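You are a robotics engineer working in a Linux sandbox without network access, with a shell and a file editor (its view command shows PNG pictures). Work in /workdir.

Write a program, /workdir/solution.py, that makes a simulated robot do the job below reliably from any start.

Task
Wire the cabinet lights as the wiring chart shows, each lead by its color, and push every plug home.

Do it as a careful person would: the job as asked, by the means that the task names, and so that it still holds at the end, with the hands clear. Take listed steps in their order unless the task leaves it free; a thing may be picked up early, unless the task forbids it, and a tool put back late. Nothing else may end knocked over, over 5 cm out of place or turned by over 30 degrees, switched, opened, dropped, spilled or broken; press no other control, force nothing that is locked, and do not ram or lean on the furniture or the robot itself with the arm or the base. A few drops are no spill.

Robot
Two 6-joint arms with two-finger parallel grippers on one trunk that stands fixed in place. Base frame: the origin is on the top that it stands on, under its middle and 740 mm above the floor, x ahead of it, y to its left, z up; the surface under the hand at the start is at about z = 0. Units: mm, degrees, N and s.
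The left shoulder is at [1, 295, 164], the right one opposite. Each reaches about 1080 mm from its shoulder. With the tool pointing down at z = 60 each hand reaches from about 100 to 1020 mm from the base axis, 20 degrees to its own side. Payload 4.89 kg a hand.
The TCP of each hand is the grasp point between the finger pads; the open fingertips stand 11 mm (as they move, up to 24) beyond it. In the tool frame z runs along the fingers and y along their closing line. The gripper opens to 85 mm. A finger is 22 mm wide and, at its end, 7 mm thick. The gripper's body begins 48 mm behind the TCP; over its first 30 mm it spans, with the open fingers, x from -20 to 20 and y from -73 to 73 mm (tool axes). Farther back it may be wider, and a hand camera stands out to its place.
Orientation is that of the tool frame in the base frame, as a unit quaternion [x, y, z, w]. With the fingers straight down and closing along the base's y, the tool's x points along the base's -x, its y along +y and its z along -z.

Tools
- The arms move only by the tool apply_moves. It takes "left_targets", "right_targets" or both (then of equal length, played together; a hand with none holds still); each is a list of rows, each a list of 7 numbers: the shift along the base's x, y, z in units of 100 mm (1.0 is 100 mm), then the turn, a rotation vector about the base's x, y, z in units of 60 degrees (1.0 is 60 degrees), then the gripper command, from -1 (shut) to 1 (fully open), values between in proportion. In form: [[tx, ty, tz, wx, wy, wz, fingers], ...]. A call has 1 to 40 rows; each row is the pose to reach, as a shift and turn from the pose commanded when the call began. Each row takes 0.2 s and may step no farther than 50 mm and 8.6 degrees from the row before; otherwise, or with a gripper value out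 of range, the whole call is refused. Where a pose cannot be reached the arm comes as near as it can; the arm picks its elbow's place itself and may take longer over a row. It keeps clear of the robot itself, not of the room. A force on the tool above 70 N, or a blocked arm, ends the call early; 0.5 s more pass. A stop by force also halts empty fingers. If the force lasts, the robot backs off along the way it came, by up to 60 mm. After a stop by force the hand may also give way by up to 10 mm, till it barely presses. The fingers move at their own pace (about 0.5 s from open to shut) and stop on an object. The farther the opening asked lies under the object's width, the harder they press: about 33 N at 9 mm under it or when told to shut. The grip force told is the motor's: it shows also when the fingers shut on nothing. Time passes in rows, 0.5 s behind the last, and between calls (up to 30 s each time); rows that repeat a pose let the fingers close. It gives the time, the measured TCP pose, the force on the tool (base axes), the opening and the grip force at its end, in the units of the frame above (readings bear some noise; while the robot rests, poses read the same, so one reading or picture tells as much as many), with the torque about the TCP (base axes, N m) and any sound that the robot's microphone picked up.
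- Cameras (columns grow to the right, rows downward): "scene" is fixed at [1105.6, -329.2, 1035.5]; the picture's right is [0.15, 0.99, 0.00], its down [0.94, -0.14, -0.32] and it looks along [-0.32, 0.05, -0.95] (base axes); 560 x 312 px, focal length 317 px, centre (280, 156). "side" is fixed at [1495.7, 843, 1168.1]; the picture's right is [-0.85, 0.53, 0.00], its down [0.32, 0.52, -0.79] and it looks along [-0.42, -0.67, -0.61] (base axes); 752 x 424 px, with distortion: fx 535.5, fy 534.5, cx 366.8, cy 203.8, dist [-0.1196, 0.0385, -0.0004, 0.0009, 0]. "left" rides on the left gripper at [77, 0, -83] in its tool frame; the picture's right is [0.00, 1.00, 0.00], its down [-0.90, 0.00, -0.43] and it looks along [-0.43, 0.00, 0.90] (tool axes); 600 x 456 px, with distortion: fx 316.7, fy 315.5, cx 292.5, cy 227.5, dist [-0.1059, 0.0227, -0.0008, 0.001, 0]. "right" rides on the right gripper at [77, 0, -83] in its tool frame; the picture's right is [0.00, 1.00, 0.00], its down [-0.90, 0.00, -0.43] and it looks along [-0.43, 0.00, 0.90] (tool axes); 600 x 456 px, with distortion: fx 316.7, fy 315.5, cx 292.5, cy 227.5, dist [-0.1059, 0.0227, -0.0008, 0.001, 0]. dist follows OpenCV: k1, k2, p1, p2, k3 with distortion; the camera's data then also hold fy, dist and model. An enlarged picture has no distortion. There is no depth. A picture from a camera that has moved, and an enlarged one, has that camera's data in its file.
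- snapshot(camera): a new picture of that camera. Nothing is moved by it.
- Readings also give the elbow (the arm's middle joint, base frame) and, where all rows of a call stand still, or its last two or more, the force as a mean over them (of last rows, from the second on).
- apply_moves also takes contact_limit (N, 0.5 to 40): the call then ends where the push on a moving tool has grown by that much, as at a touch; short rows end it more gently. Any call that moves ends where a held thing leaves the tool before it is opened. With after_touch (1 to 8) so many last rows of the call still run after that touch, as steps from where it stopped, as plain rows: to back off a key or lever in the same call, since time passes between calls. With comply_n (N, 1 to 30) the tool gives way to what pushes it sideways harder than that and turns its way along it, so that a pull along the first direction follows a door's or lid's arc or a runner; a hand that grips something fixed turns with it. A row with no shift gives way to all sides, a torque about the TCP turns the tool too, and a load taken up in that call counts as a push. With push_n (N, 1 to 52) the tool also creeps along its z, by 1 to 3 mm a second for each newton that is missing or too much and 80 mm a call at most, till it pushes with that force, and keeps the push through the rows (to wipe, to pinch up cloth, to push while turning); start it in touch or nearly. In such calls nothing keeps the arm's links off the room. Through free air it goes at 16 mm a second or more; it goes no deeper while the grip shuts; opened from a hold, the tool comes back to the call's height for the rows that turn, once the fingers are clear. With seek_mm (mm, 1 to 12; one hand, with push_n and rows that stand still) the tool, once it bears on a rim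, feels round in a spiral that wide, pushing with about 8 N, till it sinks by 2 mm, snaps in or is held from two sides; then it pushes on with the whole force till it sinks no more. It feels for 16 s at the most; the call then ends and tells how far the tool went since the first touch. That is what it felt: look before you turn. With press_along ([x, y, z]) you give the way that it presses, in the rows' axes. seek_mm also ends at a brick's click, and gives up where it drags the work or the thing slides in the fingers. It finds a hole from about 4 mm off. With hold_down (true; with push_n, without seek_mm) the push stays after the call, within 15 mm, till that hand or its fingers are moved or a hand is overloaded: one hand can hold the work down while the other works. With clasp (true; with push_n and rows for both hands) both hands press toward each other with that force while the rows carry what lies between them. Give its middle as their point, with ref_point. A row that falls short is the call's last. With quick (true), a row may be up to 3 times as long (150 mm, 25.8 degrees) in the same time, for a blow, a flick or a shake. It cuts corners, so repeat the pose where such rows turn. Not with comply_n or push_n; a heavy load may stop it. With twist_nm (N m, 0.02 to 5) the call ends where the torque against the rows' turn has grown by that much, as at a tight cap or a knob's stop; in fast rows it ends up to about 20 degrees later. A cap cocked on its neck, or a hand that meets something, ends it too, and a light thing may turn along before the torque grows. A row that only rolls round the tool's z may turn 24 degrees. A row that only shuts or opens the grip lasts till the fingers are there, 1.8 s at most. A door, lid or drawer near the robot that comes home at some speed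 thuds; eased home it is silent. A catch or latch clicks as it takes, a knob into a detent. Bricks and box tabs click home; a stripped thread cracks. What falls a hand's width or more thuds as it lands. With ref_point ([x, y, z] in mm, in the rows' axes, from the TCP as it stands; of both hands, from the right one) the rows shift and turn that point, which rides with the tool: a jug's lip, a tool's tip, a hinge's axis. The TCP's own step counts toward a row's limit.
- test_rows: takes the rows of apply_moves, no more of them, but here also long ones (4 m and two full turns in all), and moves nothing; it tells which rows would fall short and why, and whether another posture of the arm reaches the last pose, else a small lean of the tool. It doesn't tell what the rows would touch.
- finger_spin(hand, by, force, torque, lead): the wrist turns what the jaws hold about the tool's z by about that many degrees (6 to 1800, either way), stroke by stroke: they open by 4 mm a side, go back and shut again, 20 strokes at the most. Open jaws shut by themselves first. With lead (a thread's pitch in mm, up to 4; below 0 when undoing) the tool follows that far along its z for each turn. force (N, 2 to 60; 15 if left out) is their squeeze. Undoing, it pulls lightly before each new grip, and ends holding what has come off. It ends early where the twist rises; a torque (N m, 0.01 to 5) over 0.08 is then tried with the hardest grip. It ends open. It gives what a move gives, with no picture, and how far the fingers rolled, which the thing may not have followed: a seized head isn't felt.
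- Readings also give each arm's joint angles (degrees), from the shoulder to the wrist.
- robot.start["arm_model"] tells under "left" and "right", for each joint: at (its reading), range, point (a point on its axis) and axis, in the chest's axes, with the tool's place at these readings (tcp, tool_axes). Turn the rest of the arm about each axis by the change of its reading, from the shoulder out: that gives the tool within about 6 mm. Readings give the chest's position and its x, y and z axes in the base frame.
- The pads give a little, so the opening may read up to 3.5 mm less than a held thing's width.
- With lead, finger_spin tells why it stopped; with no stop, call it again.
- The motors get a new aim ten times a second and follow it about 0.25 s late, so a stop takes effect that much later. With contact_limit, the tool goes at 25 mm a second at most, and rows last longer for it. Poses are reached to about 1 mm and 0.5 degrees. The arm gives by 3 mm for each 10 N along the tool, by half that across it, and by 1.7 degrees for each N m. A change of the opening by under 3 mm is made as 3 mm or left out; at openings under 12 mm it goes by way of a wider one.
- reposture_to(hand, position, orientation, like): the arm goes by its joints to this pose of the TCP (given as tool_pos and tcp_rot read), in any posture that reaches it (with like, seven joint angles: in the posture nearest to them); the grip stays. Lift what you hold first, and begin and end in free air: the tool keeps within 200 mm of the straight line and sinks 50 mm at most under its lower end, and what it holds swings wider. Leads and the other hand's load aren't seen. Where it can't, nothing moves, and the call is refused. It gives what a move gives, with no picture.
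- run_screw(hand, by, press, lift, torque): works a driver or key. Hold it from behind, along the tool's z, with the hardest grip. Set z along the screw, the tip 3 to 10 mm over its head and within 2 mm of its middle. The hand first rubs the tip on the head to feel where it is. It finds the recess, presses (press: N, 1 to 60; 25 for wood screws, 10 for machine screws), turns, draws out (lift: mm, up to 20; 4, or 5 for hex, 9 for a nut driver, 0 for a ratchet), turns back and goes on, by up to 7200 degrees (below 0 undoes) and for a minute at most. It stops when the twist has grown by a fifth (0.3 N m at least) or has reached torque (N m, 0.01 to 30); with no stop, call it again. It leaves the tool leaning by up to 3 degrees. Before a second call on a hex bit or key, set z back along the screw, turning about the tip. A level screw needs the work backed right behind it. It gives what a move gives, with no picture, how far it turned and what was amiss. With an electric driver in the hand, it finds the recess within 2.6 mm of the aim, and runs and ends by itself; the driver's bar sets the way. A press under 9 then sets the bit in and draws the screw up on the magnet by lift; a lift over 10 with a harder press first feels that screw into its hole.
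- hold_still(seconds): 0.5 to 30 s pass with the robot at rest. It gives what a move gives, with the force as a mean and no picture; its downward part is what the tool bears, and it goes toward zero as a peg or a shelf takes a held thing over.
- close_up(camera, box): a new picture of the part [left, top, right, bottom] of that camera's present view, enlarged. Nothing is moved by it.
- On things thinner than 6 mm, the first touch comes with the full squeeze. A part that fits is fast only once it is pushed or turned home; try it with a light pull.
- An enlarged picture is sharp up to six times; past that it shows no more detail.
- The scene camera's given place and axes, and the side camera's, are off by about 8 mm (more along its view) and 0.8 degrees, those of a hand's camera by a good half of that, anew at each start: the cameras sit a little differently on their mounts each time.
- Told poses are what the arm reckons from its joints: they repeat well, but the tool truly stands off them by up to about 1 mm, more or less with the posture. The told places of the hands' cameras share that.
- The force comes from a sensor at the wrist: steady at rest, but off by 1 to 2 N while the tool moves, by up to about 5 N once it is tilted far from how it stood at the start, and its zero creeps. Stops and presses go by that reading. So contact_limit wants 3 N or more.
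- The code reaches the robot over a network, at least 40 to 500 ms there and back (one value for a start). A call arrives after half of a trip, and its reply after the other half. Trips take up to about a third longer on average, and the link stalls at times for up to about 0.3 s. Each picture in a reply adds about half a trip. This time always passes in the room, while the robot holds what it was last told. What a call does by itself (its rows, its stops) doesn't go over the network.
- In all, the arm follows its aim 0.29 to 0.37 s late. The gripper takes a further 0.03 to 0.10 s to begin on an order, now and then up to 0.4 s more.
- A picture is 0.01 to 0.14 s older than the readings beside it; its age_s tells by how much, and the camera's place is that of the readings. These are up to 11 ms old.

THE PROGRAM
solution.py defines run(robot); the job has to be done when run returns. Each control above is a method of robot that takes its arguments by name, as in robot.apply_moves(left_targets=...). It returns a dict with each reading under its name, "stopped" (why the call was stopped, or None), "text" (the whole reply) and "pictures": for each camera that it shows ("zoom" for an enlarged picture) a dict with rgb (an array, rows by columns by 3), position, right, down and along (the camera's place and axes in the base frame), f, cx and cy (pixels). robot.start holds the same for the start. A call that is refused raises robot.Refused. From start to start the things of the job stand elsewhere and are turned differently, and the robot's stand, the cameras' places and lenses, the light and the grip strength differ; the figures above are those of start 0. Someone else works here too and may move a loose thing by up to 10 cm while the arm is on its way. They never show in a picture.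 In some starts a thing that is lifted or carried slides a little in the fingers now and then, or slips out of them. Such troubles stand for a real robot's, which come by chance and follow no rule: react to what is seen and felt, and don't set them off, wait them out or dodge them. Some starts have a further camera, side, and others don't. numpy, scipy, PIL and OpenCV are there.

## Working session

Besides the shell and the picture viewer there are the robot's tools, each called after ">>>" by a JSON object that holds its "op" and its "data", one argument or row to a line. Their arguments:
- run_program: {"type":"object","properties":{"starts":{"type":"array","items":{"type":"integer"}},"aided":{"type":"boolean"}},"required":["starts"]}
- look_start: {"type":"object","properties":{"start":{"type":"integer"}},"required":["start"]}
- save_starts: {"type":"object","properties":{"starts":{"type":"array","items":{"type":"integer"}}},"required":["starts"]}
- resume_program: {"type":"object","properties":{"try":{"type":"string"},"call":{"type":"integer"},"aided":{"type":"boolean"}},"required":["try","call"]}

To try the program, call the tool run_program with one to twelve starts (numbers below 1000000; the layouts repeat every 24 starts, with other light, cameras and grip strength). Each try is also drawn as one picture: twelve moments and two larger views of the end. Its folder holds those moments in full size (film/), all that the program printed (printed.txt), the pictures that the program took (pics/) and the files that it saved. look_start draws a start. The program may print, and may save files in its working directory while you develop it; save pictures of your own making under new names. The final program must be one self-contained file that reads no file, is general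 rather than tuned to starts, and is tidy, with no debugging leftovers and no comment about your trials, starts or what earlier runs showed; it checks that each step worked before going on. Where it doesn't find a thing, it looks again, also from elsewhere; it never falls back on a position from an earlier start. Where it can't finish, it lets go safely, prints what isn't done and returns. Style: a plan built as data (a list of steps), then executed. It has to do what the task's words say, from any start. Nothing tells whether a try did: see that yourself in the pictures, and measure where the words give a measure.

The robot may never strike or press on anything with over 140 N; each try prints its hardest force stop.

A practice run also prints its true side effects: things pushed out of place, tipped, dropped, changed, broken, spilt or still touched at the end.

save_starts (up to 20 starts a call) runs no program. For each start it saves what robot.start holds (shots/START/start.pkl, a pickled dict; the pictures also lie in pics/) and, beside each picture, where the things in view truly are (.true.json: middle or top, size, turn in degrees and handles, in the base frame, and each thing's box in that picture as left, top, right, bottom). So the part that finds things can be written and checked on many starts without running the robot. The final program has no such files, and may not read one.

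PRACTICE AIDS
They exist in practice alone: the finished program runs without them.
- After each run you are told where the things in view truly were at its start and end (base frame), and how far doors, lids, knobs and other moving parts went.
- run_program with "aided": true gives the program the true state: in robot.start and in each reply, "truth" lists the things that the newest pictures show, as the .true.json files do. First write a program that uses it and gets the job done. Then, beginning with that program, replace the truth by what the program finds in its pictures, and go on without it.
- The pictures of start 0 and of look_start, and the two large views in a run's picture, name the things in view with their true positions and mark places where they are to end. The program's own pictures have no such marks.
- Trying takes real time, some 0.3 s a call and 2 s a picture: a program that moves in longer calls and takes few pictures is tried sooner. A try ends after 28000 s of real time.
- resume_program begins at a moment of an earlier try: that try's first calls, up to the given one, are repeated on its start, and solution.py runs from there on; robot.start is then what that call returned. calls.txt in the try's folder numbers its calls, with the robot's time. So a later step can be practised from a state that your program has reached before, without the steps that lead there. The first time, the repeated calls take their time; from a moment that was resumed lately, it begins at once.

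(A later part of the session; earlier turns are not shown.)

View /workdir/dev/t.png

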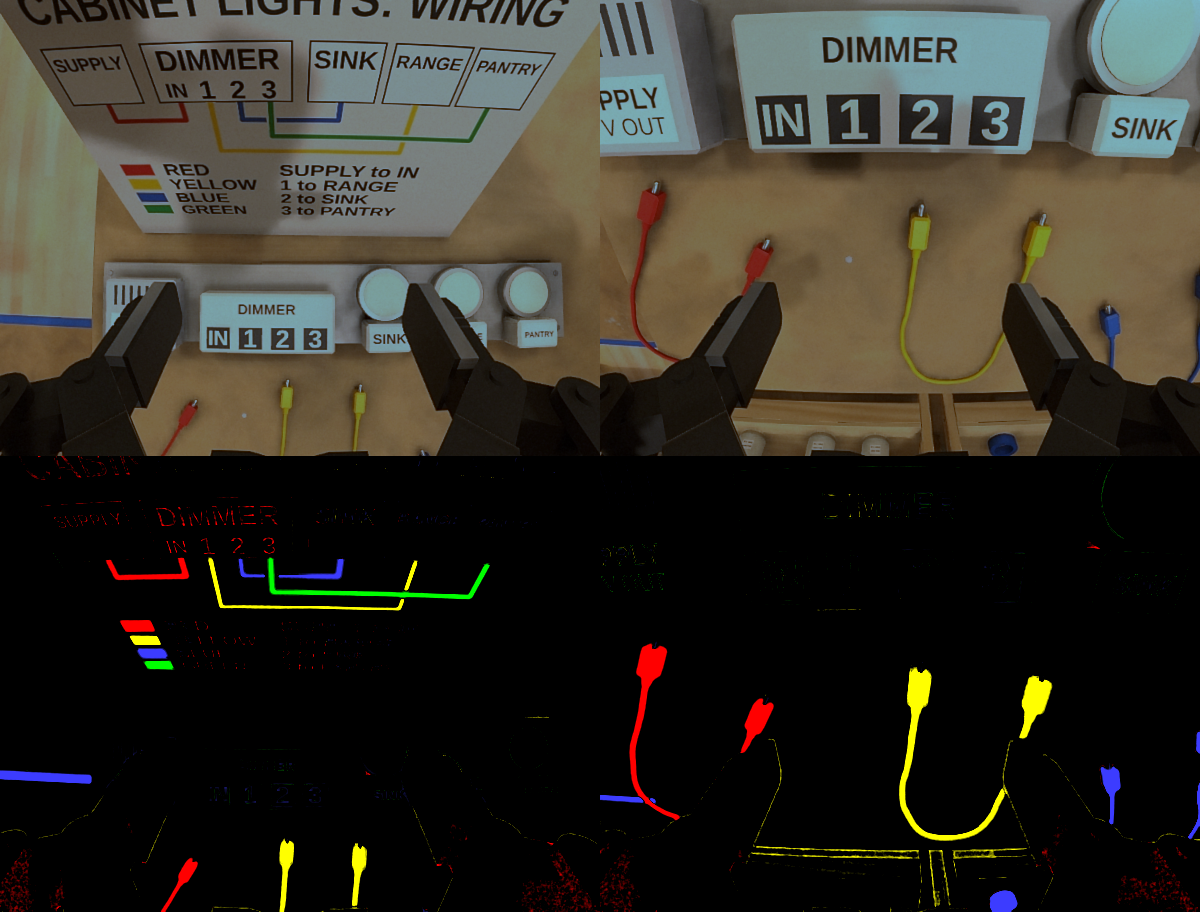

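```bash
cd /workdir; ls; wc -l src/*.py; cat build.sh; cat src/a_head.py src/b_arm.py
```

```text
__pycache__
build.sh
dev
keep
pics
runs
shots
solution.py
src
start0
  179 src/a_head.py
  100 src/b_arm.py
  104 src/c_rail.py
   72 src/d_color.py
  120 src/e_plug.py
  181 src/f_bench.py
   94 src/g_grasp.py
  321 src/h_job.py
 1171 total
#!/bin/bash
cd /workdir
if [ "$1" = final ]; then cat src/*.py | grep -v '#DEBUG' > solution.py; else cat src/*.py dev/dbg.py > solution.py; fi
cat src/*.py | grep -v '#DEBUG' > dev/S.py
python -m py_compile solution.py && wc -l solution.py
"""Wire the cabinet lights as the wiring chart shows and push every plug home.

The right hand does the work and its camera does the looking. The program finds the rail, calibrates
the camera on it, finds the sockets, reads the chart, builds a list of steps and carries them out.
Lengths are in mm, angles in degrees and forces in N.
"""
from dataclasses import dataclass
from itertools import combinations, permutations, product

import cv2
import numpy as np
from scipy.ndimage import gaussian_filter1d, map_coordinates
from scipy.optimize import least_squares
from scipy.spatial.transform import Rotation

COLORS = ("red", "yellow", "blue", "green")
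SOCKETS = ("SUPPLY", "IN", "1", "2", "3", "SINK", "RANGE", "PANTRY")  # in order, on the rail and the chart
UP = np.array([0.0, 0.0, 1.0])
BURNT = 245  # a color channel that reads more may be cut off

# The rail. Its frame: u out of the socket faces, v along them from the dimmer's middle, z up.
RAIL_TOP, RAIL_DEPTH, PLATE_TOP = 55.3, 105.0, 21.0
PLATE_END, DEVICE_END = 66.0, 48.0  # how far the plate and the devices go on beyond the outer sockets
LABEL_U, LABEL_PITCH, LABEL_HALF = -18.9, 38.0, np.array([12.9, 13.9])
SOCKET_Z, SOCKET_RADIUS = 36.0, 3.35

# The chart. Its frame: origin under the middle of its top edge, x toward its reader.
CHART_TOP, CHART_HALF, CHART_LEAN, TERMINAL_Z = 265.0, 210.0, 29.0, 180.0

# A plug. Its frame: origin in the middle of the body, x toward the cord.
BODY, HALF, PIN, BOOT = 14.0, 7.0, 9.5, 10.0  # half length and half width of the body; lengths
SLACK = 250.0  # a plug that is carried farther than this from its mate drags it along
STIFF = 30.0  # so much of the cord behind the boot is stiff enough to lever a seated plug out

# The hand. Its frame: origin at the TCP, x away from the camera, y the closing line, z toward the wrist.
HAND_IN_TOOL = Rotation.from_euler("y", 180, degrees=True)
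CAMERA_IN_HAND = np.array([-77.0, 0.0, 83.0])
FINGERTIP, FINGER_HALF, FULLY_OPEN = 24.0, 11.0, 85.0
YAW_LIMIT = 140.0  # the wrist turns so far either way, wherever the hand is
IN_HAND_BOX = [205, 180, 380, 340]  # the part of the hand's picture that shows a held plug

# The motions.
SAFE_Z, CLEAR_Z = 360.0, 115.0  # at these heights the hand passes over the chart, and over the rail
LIFT = 58.0  # from so high over a grasp the hand goes straight down
LANE, CARRY_Z = 75.0, 58.0  # a plug is carried so far in front of the rail, and so high
READY = 30.0  # so far out from home a plug is looked at before it goes in
FLUSH = 0.6  # a seated plug that stands out farther is pushed again
TRIES, ROUNDS = 4, 3


class Trouble(Exception):
    """Something did not work."""


def wrap(angle):
    return (angle + 180.0) % 360.0 - 180.0


def ramp(values, low, high):
    return np.clip((values - low) / (high - low), 0, 1)


def grid(origin, across, down, columns, rows):
    """Points of a plane, laid out like the pixels of a picture."""
    return origin + np.arange(rows)[:, None, None] * down + np.arange(columns)[None, :, None] * across


class Frame:
    """A place and a turn. frame @ other is other, given in frame, in the frame's own parent."""

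    def __init__(self, origin, yaw=0.0, pitch=0.0, roll=0.0, rotation=None):
        self.origin = np.array(origin, float)
        if rotation is None:
            rotation = Rotation.from_euler("ZYX", [yaw, pitch, roll], degrees=True)
        self.rotation, self.axes = rotation, rotation.as_matrix()

    @property
    def angles(self):
        return self.rotation.as_euler("ZYX", degrees=True)

    @property
    def yaw(self):
        return float(self.angles[0])

    def world(self, points):
        return np.asarray(points, float) @ self.axes.T + self.origin

    def local(self, points):
        return (np.asarray(points, float) - self.origin) @ self.axes

    def shifted(self, shift):
        return Frame(self.origin + shift, rotation=self.rotation)

    def inverse(self):
        return Frame(self.local([0, 0, 0]), rotation=self.rotation.inv())

    def __matmul__(self, other):
        return Frame(self.world(other.origin), rotation=self.rotation * other.rotation)


class Box:
    """A box between two corners in a frame."""

    def __init__(self, frame, low, high):
        self.frame, self.low, self.high = frame, np.array(low, float), np.array(high, float)

    @property
    def corners(self):
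        return self.frame.world(list(product(*zip(self.low, self.high))))

    def distance(self, points):
        local = self.frame.local(points)
        return np.linalg.norm(local - np.clip(local, self.low, self.high), axis=-1)

    def hides(self, eye, points):
        """Whether it stands between the eye and these points."""
        start = self.frame.local(eye)
        ways = self.frame.local(points) - start + 1e-9
        first, second = (self.low - start) / ways, (self.high - start) / ways
        return np.minimum(first, second).max(axis=-1) < np.minimum(np.maximum(first, second).min(axis=-1), 1)


class View:
    """A picture with its camera's geometry. mount corrects the told place: a shift and a turn."""

    def __init__(self, picture, mount):
        self.rgb = np.asarray(picture["rgb"], np.float32)
        self.grey = self.rgb.mean(axis=2)
        self.size = np.array(self.grey.shape[::-1])
        self.told_place = np.array(picture["position"], float)
        told = np.array([picture["right"], picture["down"], picture["along"]], float).T
        self.told_axes = Rotation.from_matrix(told).as_matrix()
        self.focal = np.array([picture["f"], picture.get("fy", picture["f"])], float)
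        self.centre = np.array([picture["cx"], picture["cy"]], float) - 0.5
        self.dist = np.array(picture.get("dist", np.zeros(5)), float)
        self.colors = {}
        self.remount(mount)

    def remount(self, mount):
        self.place = self.told_place + self.told_axes @ mount[:3]
        self.axes = self.told_axes @ Rotation.from_rotvec(mount[3:], degrees=True).as_matrix()

    def project(self, points):
        """Pixels of these points; those far out of view land far outside the picture."""
        q = (np.asarray(points, float) - self.place) @ self.axes
        depth = np.maximum(q[..., 2], 1e-3)
        x, y = q[..., 0] / depth, q[..., 1] / depth
        k1, k2, p1, p2, k3 = self.dist
        r2 = np.minimum(x * x + y * y, 2.5)
        gain = 1 + r2 * (k1 + r2 * (k2 + r2 * k3))
        bent = np.stack([x * gain + 2 * p1 * x * y + p2 * (r2 + 2 * x * x),
                         y * gain + p1 * (r2 + 2 * y * y) + 2 * p2 * x * y], axis=-1)
        return np.clip(bent * self.focal + self.centre, -9999, 9999)

    def shows(self, points, margin):
        pixels = self.project(points)
        return bool(np.all((pixels > margin) & (pixels < self.size - margin)))

    def rays(self, pixels):
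        """Directions through these pixels, in the camera's own axes."""
        pixels = np.asarray(pixels, float)
        flat = ((pixels - self.centre) / self.focal).reshape(-1, 1, 2)
        straight = cv2.undistortPointsIter(flat, np.eye(3), self.dist, None, None, (3, 30, 1e-9))
        return np.concatenate([straight.reshape(pixels.shape), np.ones(pixels.shape[:-1] + (1,))], axis=-1)

    def hit(self, rays, point, normal):
        """Where these rays meet a plane."""
        ways = rays @ self.axes.T
        return self.place + ways * (((point - self.place) @ normal) / (ways @ normal))[..., None]

    def sample(self, image, points, outside=0.0):
        """The image's values at a grid of points."""
        pixels = self.project(points).astype(np.float32)
        return cv2.remap(image, pixels[..., 0], pixels[..., 1], cv2.INTER_LINEAR,
                         borderMode=cv2.BORDER_CONSTANT, borderValue=outside)

    def other_colors(self, color):
        return np.max([mask for name, mask in self.colors.items() if name != color], axis=0)


# ---------------------------------------------------------------- the arm

class Arm:
    """One arm: moves its hand to absolute poses and knows which poses it can take."""

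    def __init__(self, robot, side):
        self.robot, self.side, self.reply = robot, side, robot.start
        self.model = robot.start["arm_model"][side]
        self.chest = np.array(robot.start["chest position"], float)
        self.shoulder = self.chest + self.model["point"][0]
        self.aim, self.aim_opening = self.pose, min(self.opening, FULLY_OPEN)
        self.heard = set()  # the sounds since this set was last cleared

    def reading(self, name):
        return np.array(self.reply[f"{self.side}_{name}"], float)

    @property
    def pose(self):
        return Frame(self.reading("tool_pos"), rotation=Rotation.from_quat(self.reading("tcp_rot")) * HAND_IN_TOOL)

    @property
    def opening(self):
        return float(self.reading("opening"))

    def move(self, *poses, opening=None, step=45.0, rest=0, **options):
        """Go through these poses of the hand, then rest for so many rows. True if nothing stopped it."""
        rows, last = [], self.aim
        for pose in poses:
            shift, turn = pose.origin - last.origin, pose.angles - last.angles
            count = int(np.ceil(max(np.linalg.norm(shift) / step, np.abs(turn).sum() / 8, 0.5)))
            rows += [Frame(last.origin + shift * part, *(last.angles + turn * part)) for part in np.arange(1, count + 1) / count]
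            last = pose
        rows += [last] * rest
        self.aim_opening = self.aim_opening if opening is None else opening
        while rows:
            count = 1
            while count < min(len(rows), 40) and (rows[count].rotation * self.aim.rotation.inv()).magnitude() < 2.9:
                count += 1
            if not self.play(rows[:count], options):
                return False
            rows = rows[count:]
        return True

    def play(self, rows, options):
        targets = [[*((row.origin - self.aim.origin) / 100).tolist(),
                    *((row.rotation * self.aim.rotation.inv()).as_rotvec(degrees=True) / 60).tolist(),
                    float(2 * self.aim_opening / FULLY_OPEN - 1)] for row in rows]
        self.reply = self.robot.apply_moves(**{f"{self.side}_targets": targets}, **options)
        sounds = " ".join(line for line in self.reply["text"].splitlines() if line.startswith("heard"))
        self.heard |= {sound for sound in ("snap", "pop") if sound in sounds}
        log_move(self, rows[-1], options)  #DEBUG
        arrived = not self.reply["stopped"] and np.linalg.norm(self.pose.origin - rows[-1].origin) < 15
        self.aim = rows[-1] if arrived else self.pose
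        return arrived

    def travel(self, *poses, **options):
        """Move through free air, where the hand stands as commanded, and drop any drift of the aim."""
        arrived = self.move(*poses, rest=1, **options)
        self.aim = self.pose
        return arrived

    def grip(self, opening):
        self.move(opening=opening, rest=1)

    def chain(self, angles):
        """Joint points, joint axes, tool position and tool axes at these joint angles."""
        turn, shift, points, axes = np.eye(3), self.chest, [], []
        for angle, zero, point, axis in zip(angles, self.model["at"], self.model["point"], self.model["axis"]):
            points.append(turn @ point + shift)
            axes.append(turn @ axis)
            spin = cv2.Rodrigues(axes[-1] * np.radians(angle - zero))[0]
            turn, shift = spin @ turn, spin @ (shift - points[-1]) + points[-1]
        return np.array(points), np.array(axes), turn @ self.model["tcp"] + shift, turn @ np.array(self.model["tool_axes"]).T

    def posture(self, pose):
        """Joint angles for a pose of the hand, or None where the elbow would be all but straight."""
        angles, wanted = np.array(self.model["at"], float), pose.rotation * HAND_IN_TOOL
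        for _ in range(40):
            points, axes, tcp, tool = self.chain(angles)
            error = np.concatenate([pose.origin - tcp, 300 * (wanted * Rotation.from_matrix(tool.T)).as_rotvec()])
            if np.linalg.norm(error) < 0.5:
                return angles
            jacobian = np.hstack([np.cross(axes, tcp - points), 300 * axes]).T
            change = np.degrees(np.linalg.lstsq(jacobian, error, rcond=None)[0])
            angles += change * min(1.0, 25 / np.abs(change).max())
            angles[3] = max(angles[3], 22.0)
        return None

    def spheres(self, pose):
        """Spheres (x, y, z, radius) that cover the arm, the hand and its camera; None out of reach."""
        angles = self.posture(pose)
        if angles is None:
            return None
        points, axes, _, _ = self.chain(angles)
        outer_elbow = points[3] + axes[3] * ((points[1] - points[3]) @ axes[3])
        parts = ((points[1], outer_elbow, 60), (outer_elbow, points[3], 65), (points[3], points[4], 48),
                 (points[4], points[5], 55), (points[5], points[6], 55), (points[6], pose.world([0, 0, 30]), 60),
                 (pose.world([0, 0, 120]), pose.world(CAMERA_IN_HAND), 35))
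        return np.vstack([np.linspace([*a, radius], [*b, radius], 12) for a, b, radius in parts])
```

```bash
cd /workdir; cat src/c_rail.py src/d_color.py
```

```text
# ---------------------------------------------------------------- the rail and its sockets

def match_labels(view, around, reach, yaws):
    """Find the dimmer's row of four dark labels near a guess of the rail. Gives (score, rail)."""
    inner = np.log(cv2.GaussianBlur(view.grey, (0, 0), 0.7) + 10)
    pattern = np.ones((34, 158), np.float32)
    for k in range(4):
        pattern[4:30, 8 + 38 * k:36 + 38 * k] = 0
    best = (-1.0, around)
    for yaw in yaws:
        frame = Frame(around.origin, around.yaw + yaw)
        corner = frame.world([LABEL_U - 16.5 - reach[0], -78.5 - reach[1], RAIL_TOP])
        points = grid(corner, frame.axes[:, 1], frame.axes[:, 0], 158 + 2 * reach[1], 34 + 2 * reach[0])
        flat = cv2.morphologyEx(view.sample(inner, points, 4.0), cv2.MORPH_OPEN, np.ones((1, 7), np.uint8))
        scores = cv2.matchTemplate(flat, pattern, cv2.TM_CCOEFF_NORMED)
        scores *= cv2.matchTemplate(flat, pattern, cv2.TM_CCOEFF) > 0.08 * pattern.size
        _, score, _, (column, row) = cv2.minMaxLoc(scores)
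        if score > best[0]:
            best = (score, Frame(frame.world([row - reach[0], column - reach[1], 0]), frame.yaw))
    return best


def label_edges(view, rail, reach):
    """Points on the labels' edges: their rays, the axis across each edge and its place on that axis."""
    pixels, axes, places = [], [], []
    offsets = np.arange(-reach, reach + 0.01, 0.1)
    for k in range(4):
        middle = np.array([LABEL_U, (k - 1.5) * LABEL_PITCH, RAIL_TOP])
        for axis, sign in ((0, 1), (0, -1), (1, 1), (1, -1)):
            for along in (-9, -3, 3, 9):
                points = np.tile(middle, (len(offsets), 1))
                points[:, 1 - axis] += along
                points[:, axis] += sign * (LABEL_HALF[axis] + offsets)
                line = view.project(rail.world(points))
                profile = map_coordinates(view.grey, line[:, ::-1].T, order=1, cval=np.nan)
                slope = gaussian_filter1d(profile, 5, order=1, mode="nearest")
                peak = int(np.argmax(slope))
                if np.isnan(profile).any() or not 3 < peak < len(offsets) - 4:
                    continue
                if profile[peak:].max() > 1.5 * profile[:peak].min() + 10:
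                    pixels.append(line[peak])
                    axes.append(axis)
                    places.append(middle[axis] + sign * LABEL_HALF[axis])
    if len(pixels) < 16:
        return None
    return view.rays(pixels), np.array(axes), np.array(places)


def find_holes(view, rail):
    """Rays to the dark round holes that show in the plane of the socket faces."""
    pitch = 0.5
    points = grid(rail.world([0, -320, SOCKET_Z + 14]), rail.axes[:, 1] * pitch, -UP * pitch, 1640, 57)
    face = view.sample(view.grey, points)
    radius = np.hypot(*np.mgrid[-13:14, -13:14]) * pitch
    disc = (radius > SOCKET_RADIUS).astype(np.float32)
    scores = cv2.matchTemplate(cv2.copyMakeBorder(face, *[13] * 4, cv2.BORDER_REPLICATE), disc, cv2.TM_CCOEFF_NORMED)
    peaks = (scores > 0.72) & (scores == cv2.dilate(scores, np.ones((21, 21), np.uint8)))
    holes = []
    for row, column in zip(*np.nonzero(peaks[13:-13, 13:-13])):
        patch = face[row:row + 27, column:column + 27]
        rim, core = patch[(radius > 5) & (radius < 6.6)], patch[radius < 2].mean()
        if core < 0.7 * np.percentile(rim, 5) and np.median(rim) - core > 10:
            weight = np.clip(np.median(rim) * 0.8 - patch, 0, None) * (radius < 5)
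            holes.append(np.tensordot(weight, points[row:row + 27, column:column + 27], 2) / weight.sum())
    return view.rays(view.project(holes)) if holes else np.zeros((0, 3))


def on_face(view, rays, rail):
    return rail.local(view.hit(rays, rail.origin, rail.axes[:, 0]))


def group_holes(views, holes, rail):
    """Sort the holes of all views into sockets. Gives the sockets' v, in order."""
    found = [on_face(view, rays, rail) for view, rays in zip(views, holes)]
    along = np.sort([v for _, v, z in np.vstack(found) if abs(z - SOCKET_Z) < 4])
    groups = np.split(along, np.nonzero(np.diff(along) > 10)[0] + 1)
    return np.array([np.median(group) for group in groups if len(group)])


def adjust(mount, rail, sockets, edge_sets, hole_sets):
    """Fit the camera's mount, the rail and its sockets to all that was seen. Also gives the misfit."""
    matched = []
    for view, rays in hole_sets:
        seen = on_face(view, rays, rail)
        gaps = np.hypot(seen[:, 1:2] - sockets, seen[:, 2:3] - SOCKET_Z)
        near = gaps.min(axis=1) < 5
        matched.append((view, rays[near], gaps.argmin(axis=1)[near]))

    def misfit(x):
        trial, parts = Frame([x[6], x[7], 0], x[8]), [x[:3] / 30, x[3:6] / 3]
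        for view, (rays, axes, places) in edge_sets:
            view.remount(x[:6])
            seen = trial.local(view.hit(rays, RAIL_TOP * UP, UP))
            parts.append((seen[np.arange(len(axes)), axes] - places) * 150 / (view.place[2] - RAIL_TOP))
        for view, rays, index in matched:
            view.remount(x[:6])
            seen = on_face(view, rays, trial)
            parts += [2 * (seen[:, 1] - x[9:][index]), 2 * (seen[:, 2] - SOCKET_Z)]
        return np.concatenate(parts)

    fit = least_squares(misfit, [*mount, *rail.origin[:2], rail.yaw, *sockets], loss="cauchy", f_scale=0.7)
    return fit.x[:6], Frame([*fit.x[6:8], 0], fit.x[8]), fit.x[9:], float(np.median(np.abs(fit.fun)))


# ---------------------------------------------------------------- colors and the chart

class Palette:
    """Tells the leads' colors apart for this camera and light. The rail, where it isn't burnt out, serves as grey."""

    def __init__(self, view, rail):
        along, out = rail.axes[:, 1], rail.axes[:, 0]
        top = view.sample(view.rgb, grid(rail.world([15 - RAIL_DEPTH, -180, 40]), along, out, 460, 85)).reshape(-1, 3)
        sound = (top < BURNT) & (top[:, 1:2] < BURNT)
        self.gain = (np.sum(top[:, 1:2] * sound, axis=0) / np.sum(top * sound, axis=0)).astype(np.float32)
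        bench = view.sample(view.rgb, grid(rail.world([20, -120, 0]), along, out, 240, 60))
        self.bench_yellow = float(np.median(self.scores(bench)["yellow"]))

    def scores(self, rgb):
        """How red, yellow, blue and green each pixel is. A burnt-out channel is at least as bright as its neighbor."""
        (red, green, blue), burnt = cv2.split(rgb * self.gain), np.moveaxis(rgb > BURNT, -1, 0)
        green = np.maximum(green, blue * burnt[1])
        red, blue = np.maximum(red, green * burnt[0]), np.maximum(blue, green * burnt[2])
        scale = np.maximum(np.maximum(red, green), blue) + 20
        return {"red": np.minimum(red - 2 * green + blue, red - blue) / scale,
                "yellow": (np.minimum(green, 3 * red - 2 * green) - blue) / np.maximum(green + 20, 0.7 * scale),
                "blue": (blue - np.maximum(red, green)) / scale,
                "green": (green - np.maximum(red, blue)) / scale}

    def paint(self, view):
        """Give the view a soft mask, 0 to 1, for each color."""
        scores = self.scores(cv2.GaussianBlur(view.rgb, (0, 0), 0.6))
        limits = {"red": (0.08, 0.28), "yellow": (self.bench_yellow + 0.11, self.bench_yellow + 0.26),
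                  "blue": (0.08, 0.25), "green": (0.03, 0.21)}
        view.colors = {color: ramp(scores[color], *limits[color]) for color in COLORS}
        return view


def read_chart(view, rail):
    """Follow the chart's colored lines. Gives ({color: its two sockets}, the chart's frame), or None."""
    ways = {}
    for color, mask in view.colors.items():
        ink = (mask > 0.35).astype(np.uint8)
        patches = cv2.dilate(cv2.morphologyEx(ink, cv2.MORPH_OPEN, np.ones((8, 14), np.uint8)), np.ones((9, 9), np.uint8))
        _, pieces, sizes, _ = cv2.connectedComponentsWithStats(ink & (1 - patches))
        long_enough = np.maximum(sizes[:, cv2.CC_STAT_WIDTH], sizes[:, cv2.CC_STAT_HEIGHT]) >= 15
        rows, columns = np.nonzero((pieces > 0) & long_enough[pieces])
        if len(rows) < 30:
            return None
        rays = view.rays(np.stack([columns, rows], axis=1))
        behind = rail.local(view.hit(rays, PLATE_TOP * UP, UP))[:, 0] < -RAIL_DEPTH - 25
        ways[color] = rays[behind]
    if min(len(rays) for rays in ways.values()) < 30:
        return None

    # The lines run level, so they line up best when seen along the board; their tops give its place.
    level = view.hit(np.vstack(list(ways.values())), TERMINAL_Z * UP, UP)
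    yaws = rail.yaw + np.arange(-35, 35.1, 0.5)
    depths = [Frame([0, 0, 0], yaw).local(level)[:, 0] for yaw in yaws]
    best = int(np.argmax([np.sum(np.bincount(((depth - depth.min()) / 2).astype(int)) ** 2.0) for depth in depths]))
    slope = np.tan(np.radians(CHART_LEAN))
    across = Frame([0, 0, 0], yaws[best])
    top_edge = np.percentile(depths[best], 1) - (CHART_TOP - TERMINAL_Z) * slope
    ends = []
    for color, rays in ways.items():
        ink = across.local(view.hit(rays, across.world([top_edge, 0, CHART_TOP]), across.world([1, 0, slope])))
        ink = ink[ink[:, 2] > TERMINAL_Z - 58]
        stubs = np.sort(ink[ink[:, 2] > TERMINAL_Z - 9, 1])
        stubs = [group for group in np.split(stubs, np.nonzero(np.diff(stubs) > 8)[0] + 1) if len(group) > 3]
        if len(stubs) != 2 or np.abs(np.percentile(ink[:, 1], [2, 98]) - [s.mean() for s in stubs]).max() > 8:
            return None
        ends += [(stub.mean(), color) for stub in stubs]
    ends.sort()
    wiring = {color: [index for index, end in enumerate(ends) if end[1] == color] for color in COLORS}
    return wiring, Frame(across.world([top_edge, (ends[0][0] + ends[-1][0]) / 2, 0]), yaws[best])
```

```bash
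cd /workdir; cat src/e_plug.py src/f_bench.py
```

```text
# ---------------------------------------------------------------- plugs in pictures

def ring(x, radius):
    angles = np.arange(12) * np.pi / 6
    return np.stack([np.full(12, x), radius * np.cos(angles), radius * np.sin(angles)], axis=1)


def octagon(x, half):
    return np.array([[x, a * y, b * z] for y, z in ((half, half - 2), (half - 2, half)) for a in (1, -1) for b in (1, -1)])


BODY_SHAPE = np.vstack([octagon(-BODY, HALF - 1.5), octagon(2 - BODY, HALF), octagon(BODY - 2, HALF), octagon(BODY, HALF - 1.5)])
BOOT_SHAPE = np.vstack([ring(BODY, 4.0), ring(BODY + BOOT, 2.9)])
CORD_SHAPE = np.vstack([ring(BODY + BOOT, 1.75), ring(BODY + BOOT + 6, 1.75)])
PIN_SHAPE = np.vstack([ring(-BODY, 2.75), ring(2.5 - BODY - PIN, 2.75), ring(-BODY - PIN, 1.6)])


@dataclass
class Plug:
    color: str
    frame: Frame
    match: float

    def distance(self, other):
        return float(np.linalg.norm(self.frame.origin - other.frame.origin))


def cover(view, points, pixels, soft):
    """How far these pixels lie in the outline of a convex thing, 0 to 1, over an edge so many pixels soft."""
    corners = view.project(points)
    corners = corners[cv2.convexHull(corners.astype(np.float32), returnPoints=False)[:, 0]]
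    sides = np.roll(corners, -1, axis=0) - corners
    normals = sides[:, ::-1] * [1, -1] / (np.linalg.norm(sides, axis=1, keepdims=True) + 1e-9)
    outside = (pixels @ normals.T - np.sum(corners * normals, axis=1)).max(axis=1)
    return np.clip(0.5 - outside / soft, 0, 1)


def outline(view, frame, pixels, soft):
    """The colored part of a plug at this frame, as the view would show it."""
    body, boot, cord, pin = (cover(view, frame.world(shape), pixels, soft)
                             for shape in (BODY_SHAPE, BOOT_SHAPE, CORD_SHAPE, PIN_SHAPE))
    colored = np.maximum(body, np.maximum(boot, cord))
    return colored * (1 - pin) if frame.local(view.place)[0] < -BODY else colored


def fit_plug(view, color, frame_at, stiffness, boxes):
    """Fit the parameters of frame_at, each held to zero by its stiffness, to what these boxes leave in sight."""
    stiffness, numbers, plug = np.array(stiffness, float), np.zeros(len(stiffness)), None
    scale = view.focal[0] / np.linalg.norm(frame_at(numbers).origin - view.place)
    others = view.other_colors(color)
    for soft in (5.0, max(0.8, 2.0 / scale)):
        frame, stride = frame_at(numbers), max(1, int(0.4 * scale))
        side = HALF + 2.0 + soft
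        around = Box(frame, [-BODY - PIN - 2, -side, -HALF], [BODY + BOOT + 4, side, HALF]).corners
        corners = view.project(around)
        low = np.clip(corners.min(axis=0), 0, view.size).astype(int)
        high = np.clip(corners.max(axis=0), 0, view.size).astype(int)
        pixels = np.mgrid[low[0]:high[0]:stride, low[1]:high[1]:stride].reshape(2, -1).T
        weight = cover(view, around, pixels, 1.0) * (1 - others[pixels[:, 1], pixels[:, 0]])
        pixels, weight = pixels[weight > 0.3], weight[weight > 0.3]
        if len(pixels) >= 100:
            spots = view.hit(view.rays(pixels), frame.origin, frame.axes[:, 2])
            in_sight = ~np.any([box.hides(view.place, spots) for box in boxes], axis=0)
            pixels, weight = pixels[in_sight], weight[in_sight]
        if len(pixels) < 100:
            return Plug(color, frame, 0.0)
        seen = cv2.GaussianBlur(view.colors[color], (0, 0), 0.28 * soft * scale)[pixels[:, 1], pixels[:, 0]]

        def misfit(x):
            return np.concatenate([weight * (outline(view, frame_at(x), pixels, soft * scale) - seen),
                                   np.repeat(stiffness * x, 25) * scale / stride / 5])

        numbers = least_squares(misfit, numbers, loss="soft_l1", f_scale=0.3, method="dogbox",
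                                xtol=1e-3, ftol=1e-3, max_nfev=20).x
        drawn = weight * outline(view, frame_at(numbers), pixels, soft * scale)
        match = np.minimum(drawn, weight * seen).sum() / (np.maximum(drawn, weight * seen).sum() + 1e-6)
        in_view = drawn.sum() * (stride / scale) ** 2 / (4 * BODY * HALF)
        plug = Plug(color, frame_at(numbers), float(match * min(1.0, 0.6 + in_view)))
    return plug


def plug_patterns():
    """Top views of a plug at every 15 degrees: positive on it, negative around it."""
    x, y = np.mgrid[-32:33, -32:33]
    for yaw in range(0, 360, 15):
        along, across, _ = np.moveaxis(Frame([0, 0, 0], yaw).local(np.stack([x, y, 0 * x], axis=-1)), -1, 0)
        body = (np.abs(along) <= BODY) & (np.abs(across) <= HALF)
        tail = (along > BODY) & (along < 32) & (np.abs(across) <= 2.5)
        near = ((np.abs(along) <= BODY + 4) & (np.abs(across) <= HALF + 4)) | ((along > 0) & (np.abs(across) <= 7))
        around = (np.abs(along) < 28) & (np.abs(across) < 17) & ~near
        yield yaw, ((body | tail) / np.sum(body | tail) - around / np.sum(around)).astype(np.float32)


def find_plugs(view, rail, boxes):
    """The plugs that lie on the bench in this view; boxes are the known things that may hide some of it."""
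    points = grid(rail.world([-200, -380, HALF]), rail.axes[:, 1], rail.axes[:, 0], 1060, 480)
    patterns, plugs = list(plug_patterns()), []
    for color in COLORS:
        flat = view.sample(view.colors[color], points)
        blobs = cv2.GaussianBlur(flat, (0, 0), 5)
        seeds = (blobs > 0.42) & (blobs == cv2.dilate(blobs, np.ones((9, 9), np.uint8))) & (cv2.blur(flat, (41, 41)) < 0.62)
        padded = cv2.copyMakeBorder(flat, *[44] * 4, cv2.BORDER_CONSTANT)
        for row, column in zip(*np.nonzero(seeds)):
            spot = points[row, column]
            if any(box.hides(view.place, spot) for box in boxes) or any(
                    plug.color == color and np.all(np.abs(plug.frame.local(spot)) < [BODY + 3, HALF + 3, 9]) for plug in plugs):
                continue
            patch = padded[row:row + 89, column:column + 89]
            score, (right, down), yaw = max((*cv2.minMaxLoc(cv2.matchTemplate(patch, pattern, cv2.TM_CCORR))[1::2], yaw)
                                            for yaw, pattern in patterns)
            if score < 0.45:
                continue
            guesses = [Frame(spot + rail.axes @ [down - 12, right - 12, 0], rail.yaw + yaw + turn) for turn in (0, 180)]
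            plug = max((fit_plug(view, color, lambda x: guess @ Frame([x[0], x[1], 0], 3 * x[2]), [0, 0, 0], boxes)
                        for guess in guesses), key=lambda fitted: fitted.match)
            whole = view.shows(plug.frame.world([[-BODY, 0, 0], [BODY + BOOT, 0, 0]]), 3)
            if whole and plug.match > 0.62 and all(plug.distance(other) > 10 for other in plugs):
                plugs.append(plug)
    return plugs

# ---------------------------------------------------------------- what is known of the bench

class Bench:
    """Looks around with the hand's camera and keeps what it has found."""

    def __init__(self, robot, arm):
        self.robot, self.arm, self.mount = robot, arm, np.zeros(6)
        self.rail = self.sockets = self.chart = self.wiring = self.palette = None
        self.loose = []  # the plugs last seen lying on the bench
        self.seated = {}  # socket: the color of the plug in it

    def allows(self, pose):
        """Whether the arm reaches this pose and stays clear of the chart."""
        spheres = self.arm.spheres(pose)
        if spheres is None:
            return False
        return self.chart is None or bool(np.all(self.chart.distance(spheres[:, :3]) > spheres[:, 3] + 8))

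    def within_reach(self, pose):
        """The pose, drawn toward the shoulder as far as is needed."""
        inward = (self.arm.shoulder - pose.origin) * [1, 1, 0]
        for shift in range(0, 250, 10):
            nearer = pose.shifted(inward * shift / np.linalg.norm(inward))
            if self.allows(nearer):
                return nearer
        raise Trouble("a pose is out of reach")

    def picture(self, box=None):
        if box is None:
            view = View(self.robot.snapshot(camera=self.arm.side)["pictures"][self.arm.side], self.mount)
        else:
            view = View(self.robot.close_up(camera=self.arm.side, box=box)["pictures"]["zoom"], self.mount)
        return self.palette.paint(view) if self.palette else view

    def look(self, place, yaw=0.0, pitch=0.0):
        """Take a picture with the camera at, or near, this place in the rail's frame."""
        self.arm.travel(self.within_reach(self.rail @ Frame(place, yaw, pitch) @ Frame(-CAMERA_IN_HAND)), opening=FULLY_OPEN)
        return self.picture()

    def survey(self):
        """Find the rail, calibrate the camera on its labels, read the chart and measure the sockets."""
        views = [self.find_rail(), self.look([-120, 30, 430], pitch=30), self.look([-40, 0, 230])]
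        self.calibrate(views)
        self.palette = Palette(views[0], self.rail)
        self.find_wiring(self.palette.paint(views[1]))
        self.find_sockets(views)

    def find_rail(self):
        for ahead, left in ((620, -20), (580, 200), (580, -240), (760, -20), (480, -20)):
            spot = (self.arm.shoulder + [ahead, left, 0]) * [1, 1, 0]
            self.arm.travel(Frame(spot + SAFE_Z * UP), opening=FULLY_OPEN)
            view = self.picture()
            score, self.rail = match_labels(view, Frame(spot + [20, 0, 0]), (200, 300), np.arange(-24, 25, 2))
            note("rail", score, self.rail.origin, self.rail.yaw)  #DEBUG
            if score > 0.6:
                return view
        raise Trouble("the rail isn't found")

    def calibrate(self, views, sockets=(), holes=()):
        """Fit the camera's mount and the rail to the labels in these views, and to any holes. Gives the sockets."""
        labelled = []
        for view in views:
            score, rail = match_labels(view, self.rail, (25, 25), (-2, 0, 2))
            edges = label_edges(view, rail, 3) if score > 0.55 else None
            labelled += [(view, edges)] if edges else []
        if not labelled:
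            raise Trouble("the dimmer's labels can't be made out")
        self.mount, self.rail, sockets, misfit = adjust(self.mount, self.rail, sockets, labelled, holes)
        note("adjusted", self.mount, self.rail.origin, round(self.rail.yaw, 2), sockets, round(misfit, 2), len(labelled))  #DEBUG
        if misfit > 0.8:
            raise Trouble("the views of the rail don't agree")
        for view in views:
            view.remount(self.mount)
        return sockets

    def find_wiring(self, view):
        reading = read_chart(view, self.rail)
        for place in ([-120, -60, 450], [-120, 120, 450], [-60, 30, 480], [-170, 30, 480]):
            reading = reading or read_chart(self.look(place, pitch=30), self.rail)
        if reading is None:
            raise Trouble("the chart can't be read")
        self.wiring, top = reading
        length = CHART_TOP / np.cos(np.radians(CHART_LEAN))
        self.chart = Box(top @ Frame(CHART_TOP * UP, pitch=-CHART_LEAN), [-4, -CHART_HALF, -length], [0, CHART_HALF, 0])
        note("chart", self.wiring, top.origin, top.yaw)  #DEBUG

    def find_sockets(self, views):
        """Look back at the socket faces, from more places if not all holes show."""
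        sides = []
        for places in (([120, -40, 200], [120, 110, 200], [120, 350, 175]),
                       ([110, -110, 170], [110, 40, 170], [110, 230, 170], [110, 400, 170])):
            sides += [self.look(place, yaw=-140, pitch=-20) for place in places]
            self.calibrate(views + sides)
            holes = [find_holes(view, self.rail) for view in sides]
            sockets = group_holes(sides, holes, self.rail)
            note("holes", [len(h) for h in holes], sockets)  #DEBUG
            if len(sockets) == len(SOCKETS) and np.abs(sockets[1:5] - (np.arange(4) - 1.5) * LABEL_PITCH).max() < 5:
                self.sockets = self.calibrate(views + sides, sockets, list(zip(sides, holes)))
                return
        raise Trouble("not all sockets are found")

    def seat(self, socket, out=0.0):
        """The frame of a plug that stands so far out from its home in this socket."""
        return self.rail @ Frame([BODY + out, self.sockets[socket], SOCKET_Z])

    def fixtures(self):
        """Boxes around the rail's plate, its devices and the chart."""
        first, last = self.sockets[0], self.sockets[-1]
        return [Box(self.rail, [-RAIL_DEPTH, first - PLATE_END, 0], [-2, last + PLATE_END, PLATE_TOP]),
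                Box(self.rail, [-RAIL_DEPTH, first - DEVICE_END, 0], [0, last + DEVICE_END, RAIL_TOP]), self.chart]

    def obstacles(self, plugs=(), cords=True):
        """Boxes, down to the bench, around the fixtures, these loose plugs, the seated ones and their cords' stiff ends."""
        parts = ((-BODY - PIN, -BODY, 3), (-BODY, BODY, HALF), (BODY, BODY + BOOT, 4))
        stiff = ((BODY + BOOT, BODY + BOOT + STIFF, 6),) if cords else ()
        pieces = [*product([plug.frame for plug in plugs], parts), *product(map(self.seat, self.seated), parts + stiff)]
        return self.fixtures() + [Box(frame, [front, -half, -frame.origin[2]], [rear, half, half])
                                  for frame, (front, rear, half) in pieces]

    def overhang(self, frame):
        """How far a plug at this frame has to be drawn away from the rail before it can be lifted."""
        points, boxes = frame.world(np.vstack([PIN_SHAPE, BODY_SHAPE, BOOT_SHAPE])), self.obstacles()
        for out in range(0, 100, 10):
            if min(box.distance(points + out * self.rail.axes[:, 0]).min() for box in boxes) > 4:
                return out
        return 0

    def note_plugs(self, view):
        """Bring the list of loose plugs up to date with a view."""
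        seated = [Box(self.seat(s), [-BODY, -HALF - 2, -HALF], [BODY + BOOT, HALF + 2, HALF]) for s in self.seated]
        found = find_plugs(view, self.rail, self.fixtures() + seated)

        def outdated(plug):
            plain = view.shows(plug.frame.origin, 60) and view.project(plug.frame.origin)[1] < 0.55 * view.size[1]
            return plain or any(other.color == plug.color and plug.distance(other) < 20 for other in found)

        self.loose = found + [plug for plug in self.loose if not outdated(plug)]
        note_plugs(self, found)  #DEBUG
        return found

    def lead(self, color):
        """The best finds for the loose plugs of a lead, in order along the rail; None unless all are there."""
        count = 2 - list(self.seated.values()).count(color)
        plugs = sorted((plug for plug in self.loose if plug.color == color and plug.match > 0.7), key=lambda plug: -plug.match)
        return sorted(plugs[:count], key=lambda plug: self.rail.local(plug.frame.origin)[1]) if len(plugs) >= count else None

    def plug_for(self, step):
        """The loose plug that is to go into a step's socket, or None."""
        plugs = self.lead(step.color)
        return plugs[0 if step.socket == self.wiring[step.color][0] else -1] if plugs else None

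    def forget(self, plug):
        self.loose = [other for other in self.loose if other is not plug]

    def scan(self, colors):
        """Look from one place after another until the loose plugs of these colors are found."""
        first, last, here = self.sockets[0], self.sockets[-1], self.rail.local(self.arm.pose.origin)[1]
        rounds = ([(-30, first + 120, 380), (-50, last + 40, 380)],
                  [(50, v, 280) for v in np.linspace(first - 40, last + 120, 4)],
                  [(-130, last + 170, 340), (-60, first - 120, 340)],
                  [(-10, v, 230) for v in np.linspace(first - 20, last + 150, 6)])
        for places in rounds:
            for place in sorted(places, key=lambda place: abs(place[1] - here)):
                if all(self.lead(color) is not None for color in colors):
                    return
                self.note_plugs(self.look(place))

    def gaps(self):
        """How far each seated plug stands out from home, as seen from above; None where it is gone."""
        gaps = {}
        for group in np.split(np.arange(len(SOCKETS)), [5]):
            view = self.look([25, self.sockets[group[[0, -1]]].mean(), 200])
            for socket in set(group.tolist()) & set(self.seated):
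                home = self.seat(socket)
                plug = fit_plug(view, self.seated[socket], lambda x: home @ Frame([x[0], x[1], 0]), [0, 0.1], self.fixtures())
                out, aside, _ = home.local(plug.frame.origin)
                note("inspect", socket, round(out, 2), round(aside, 2), round(plug.match, 2))  #DEBUG
                gaps[socket] = out if plug.match > 0.62 and abs(aside) < 3 and out < PIN + 2 else None
        return gaps
```

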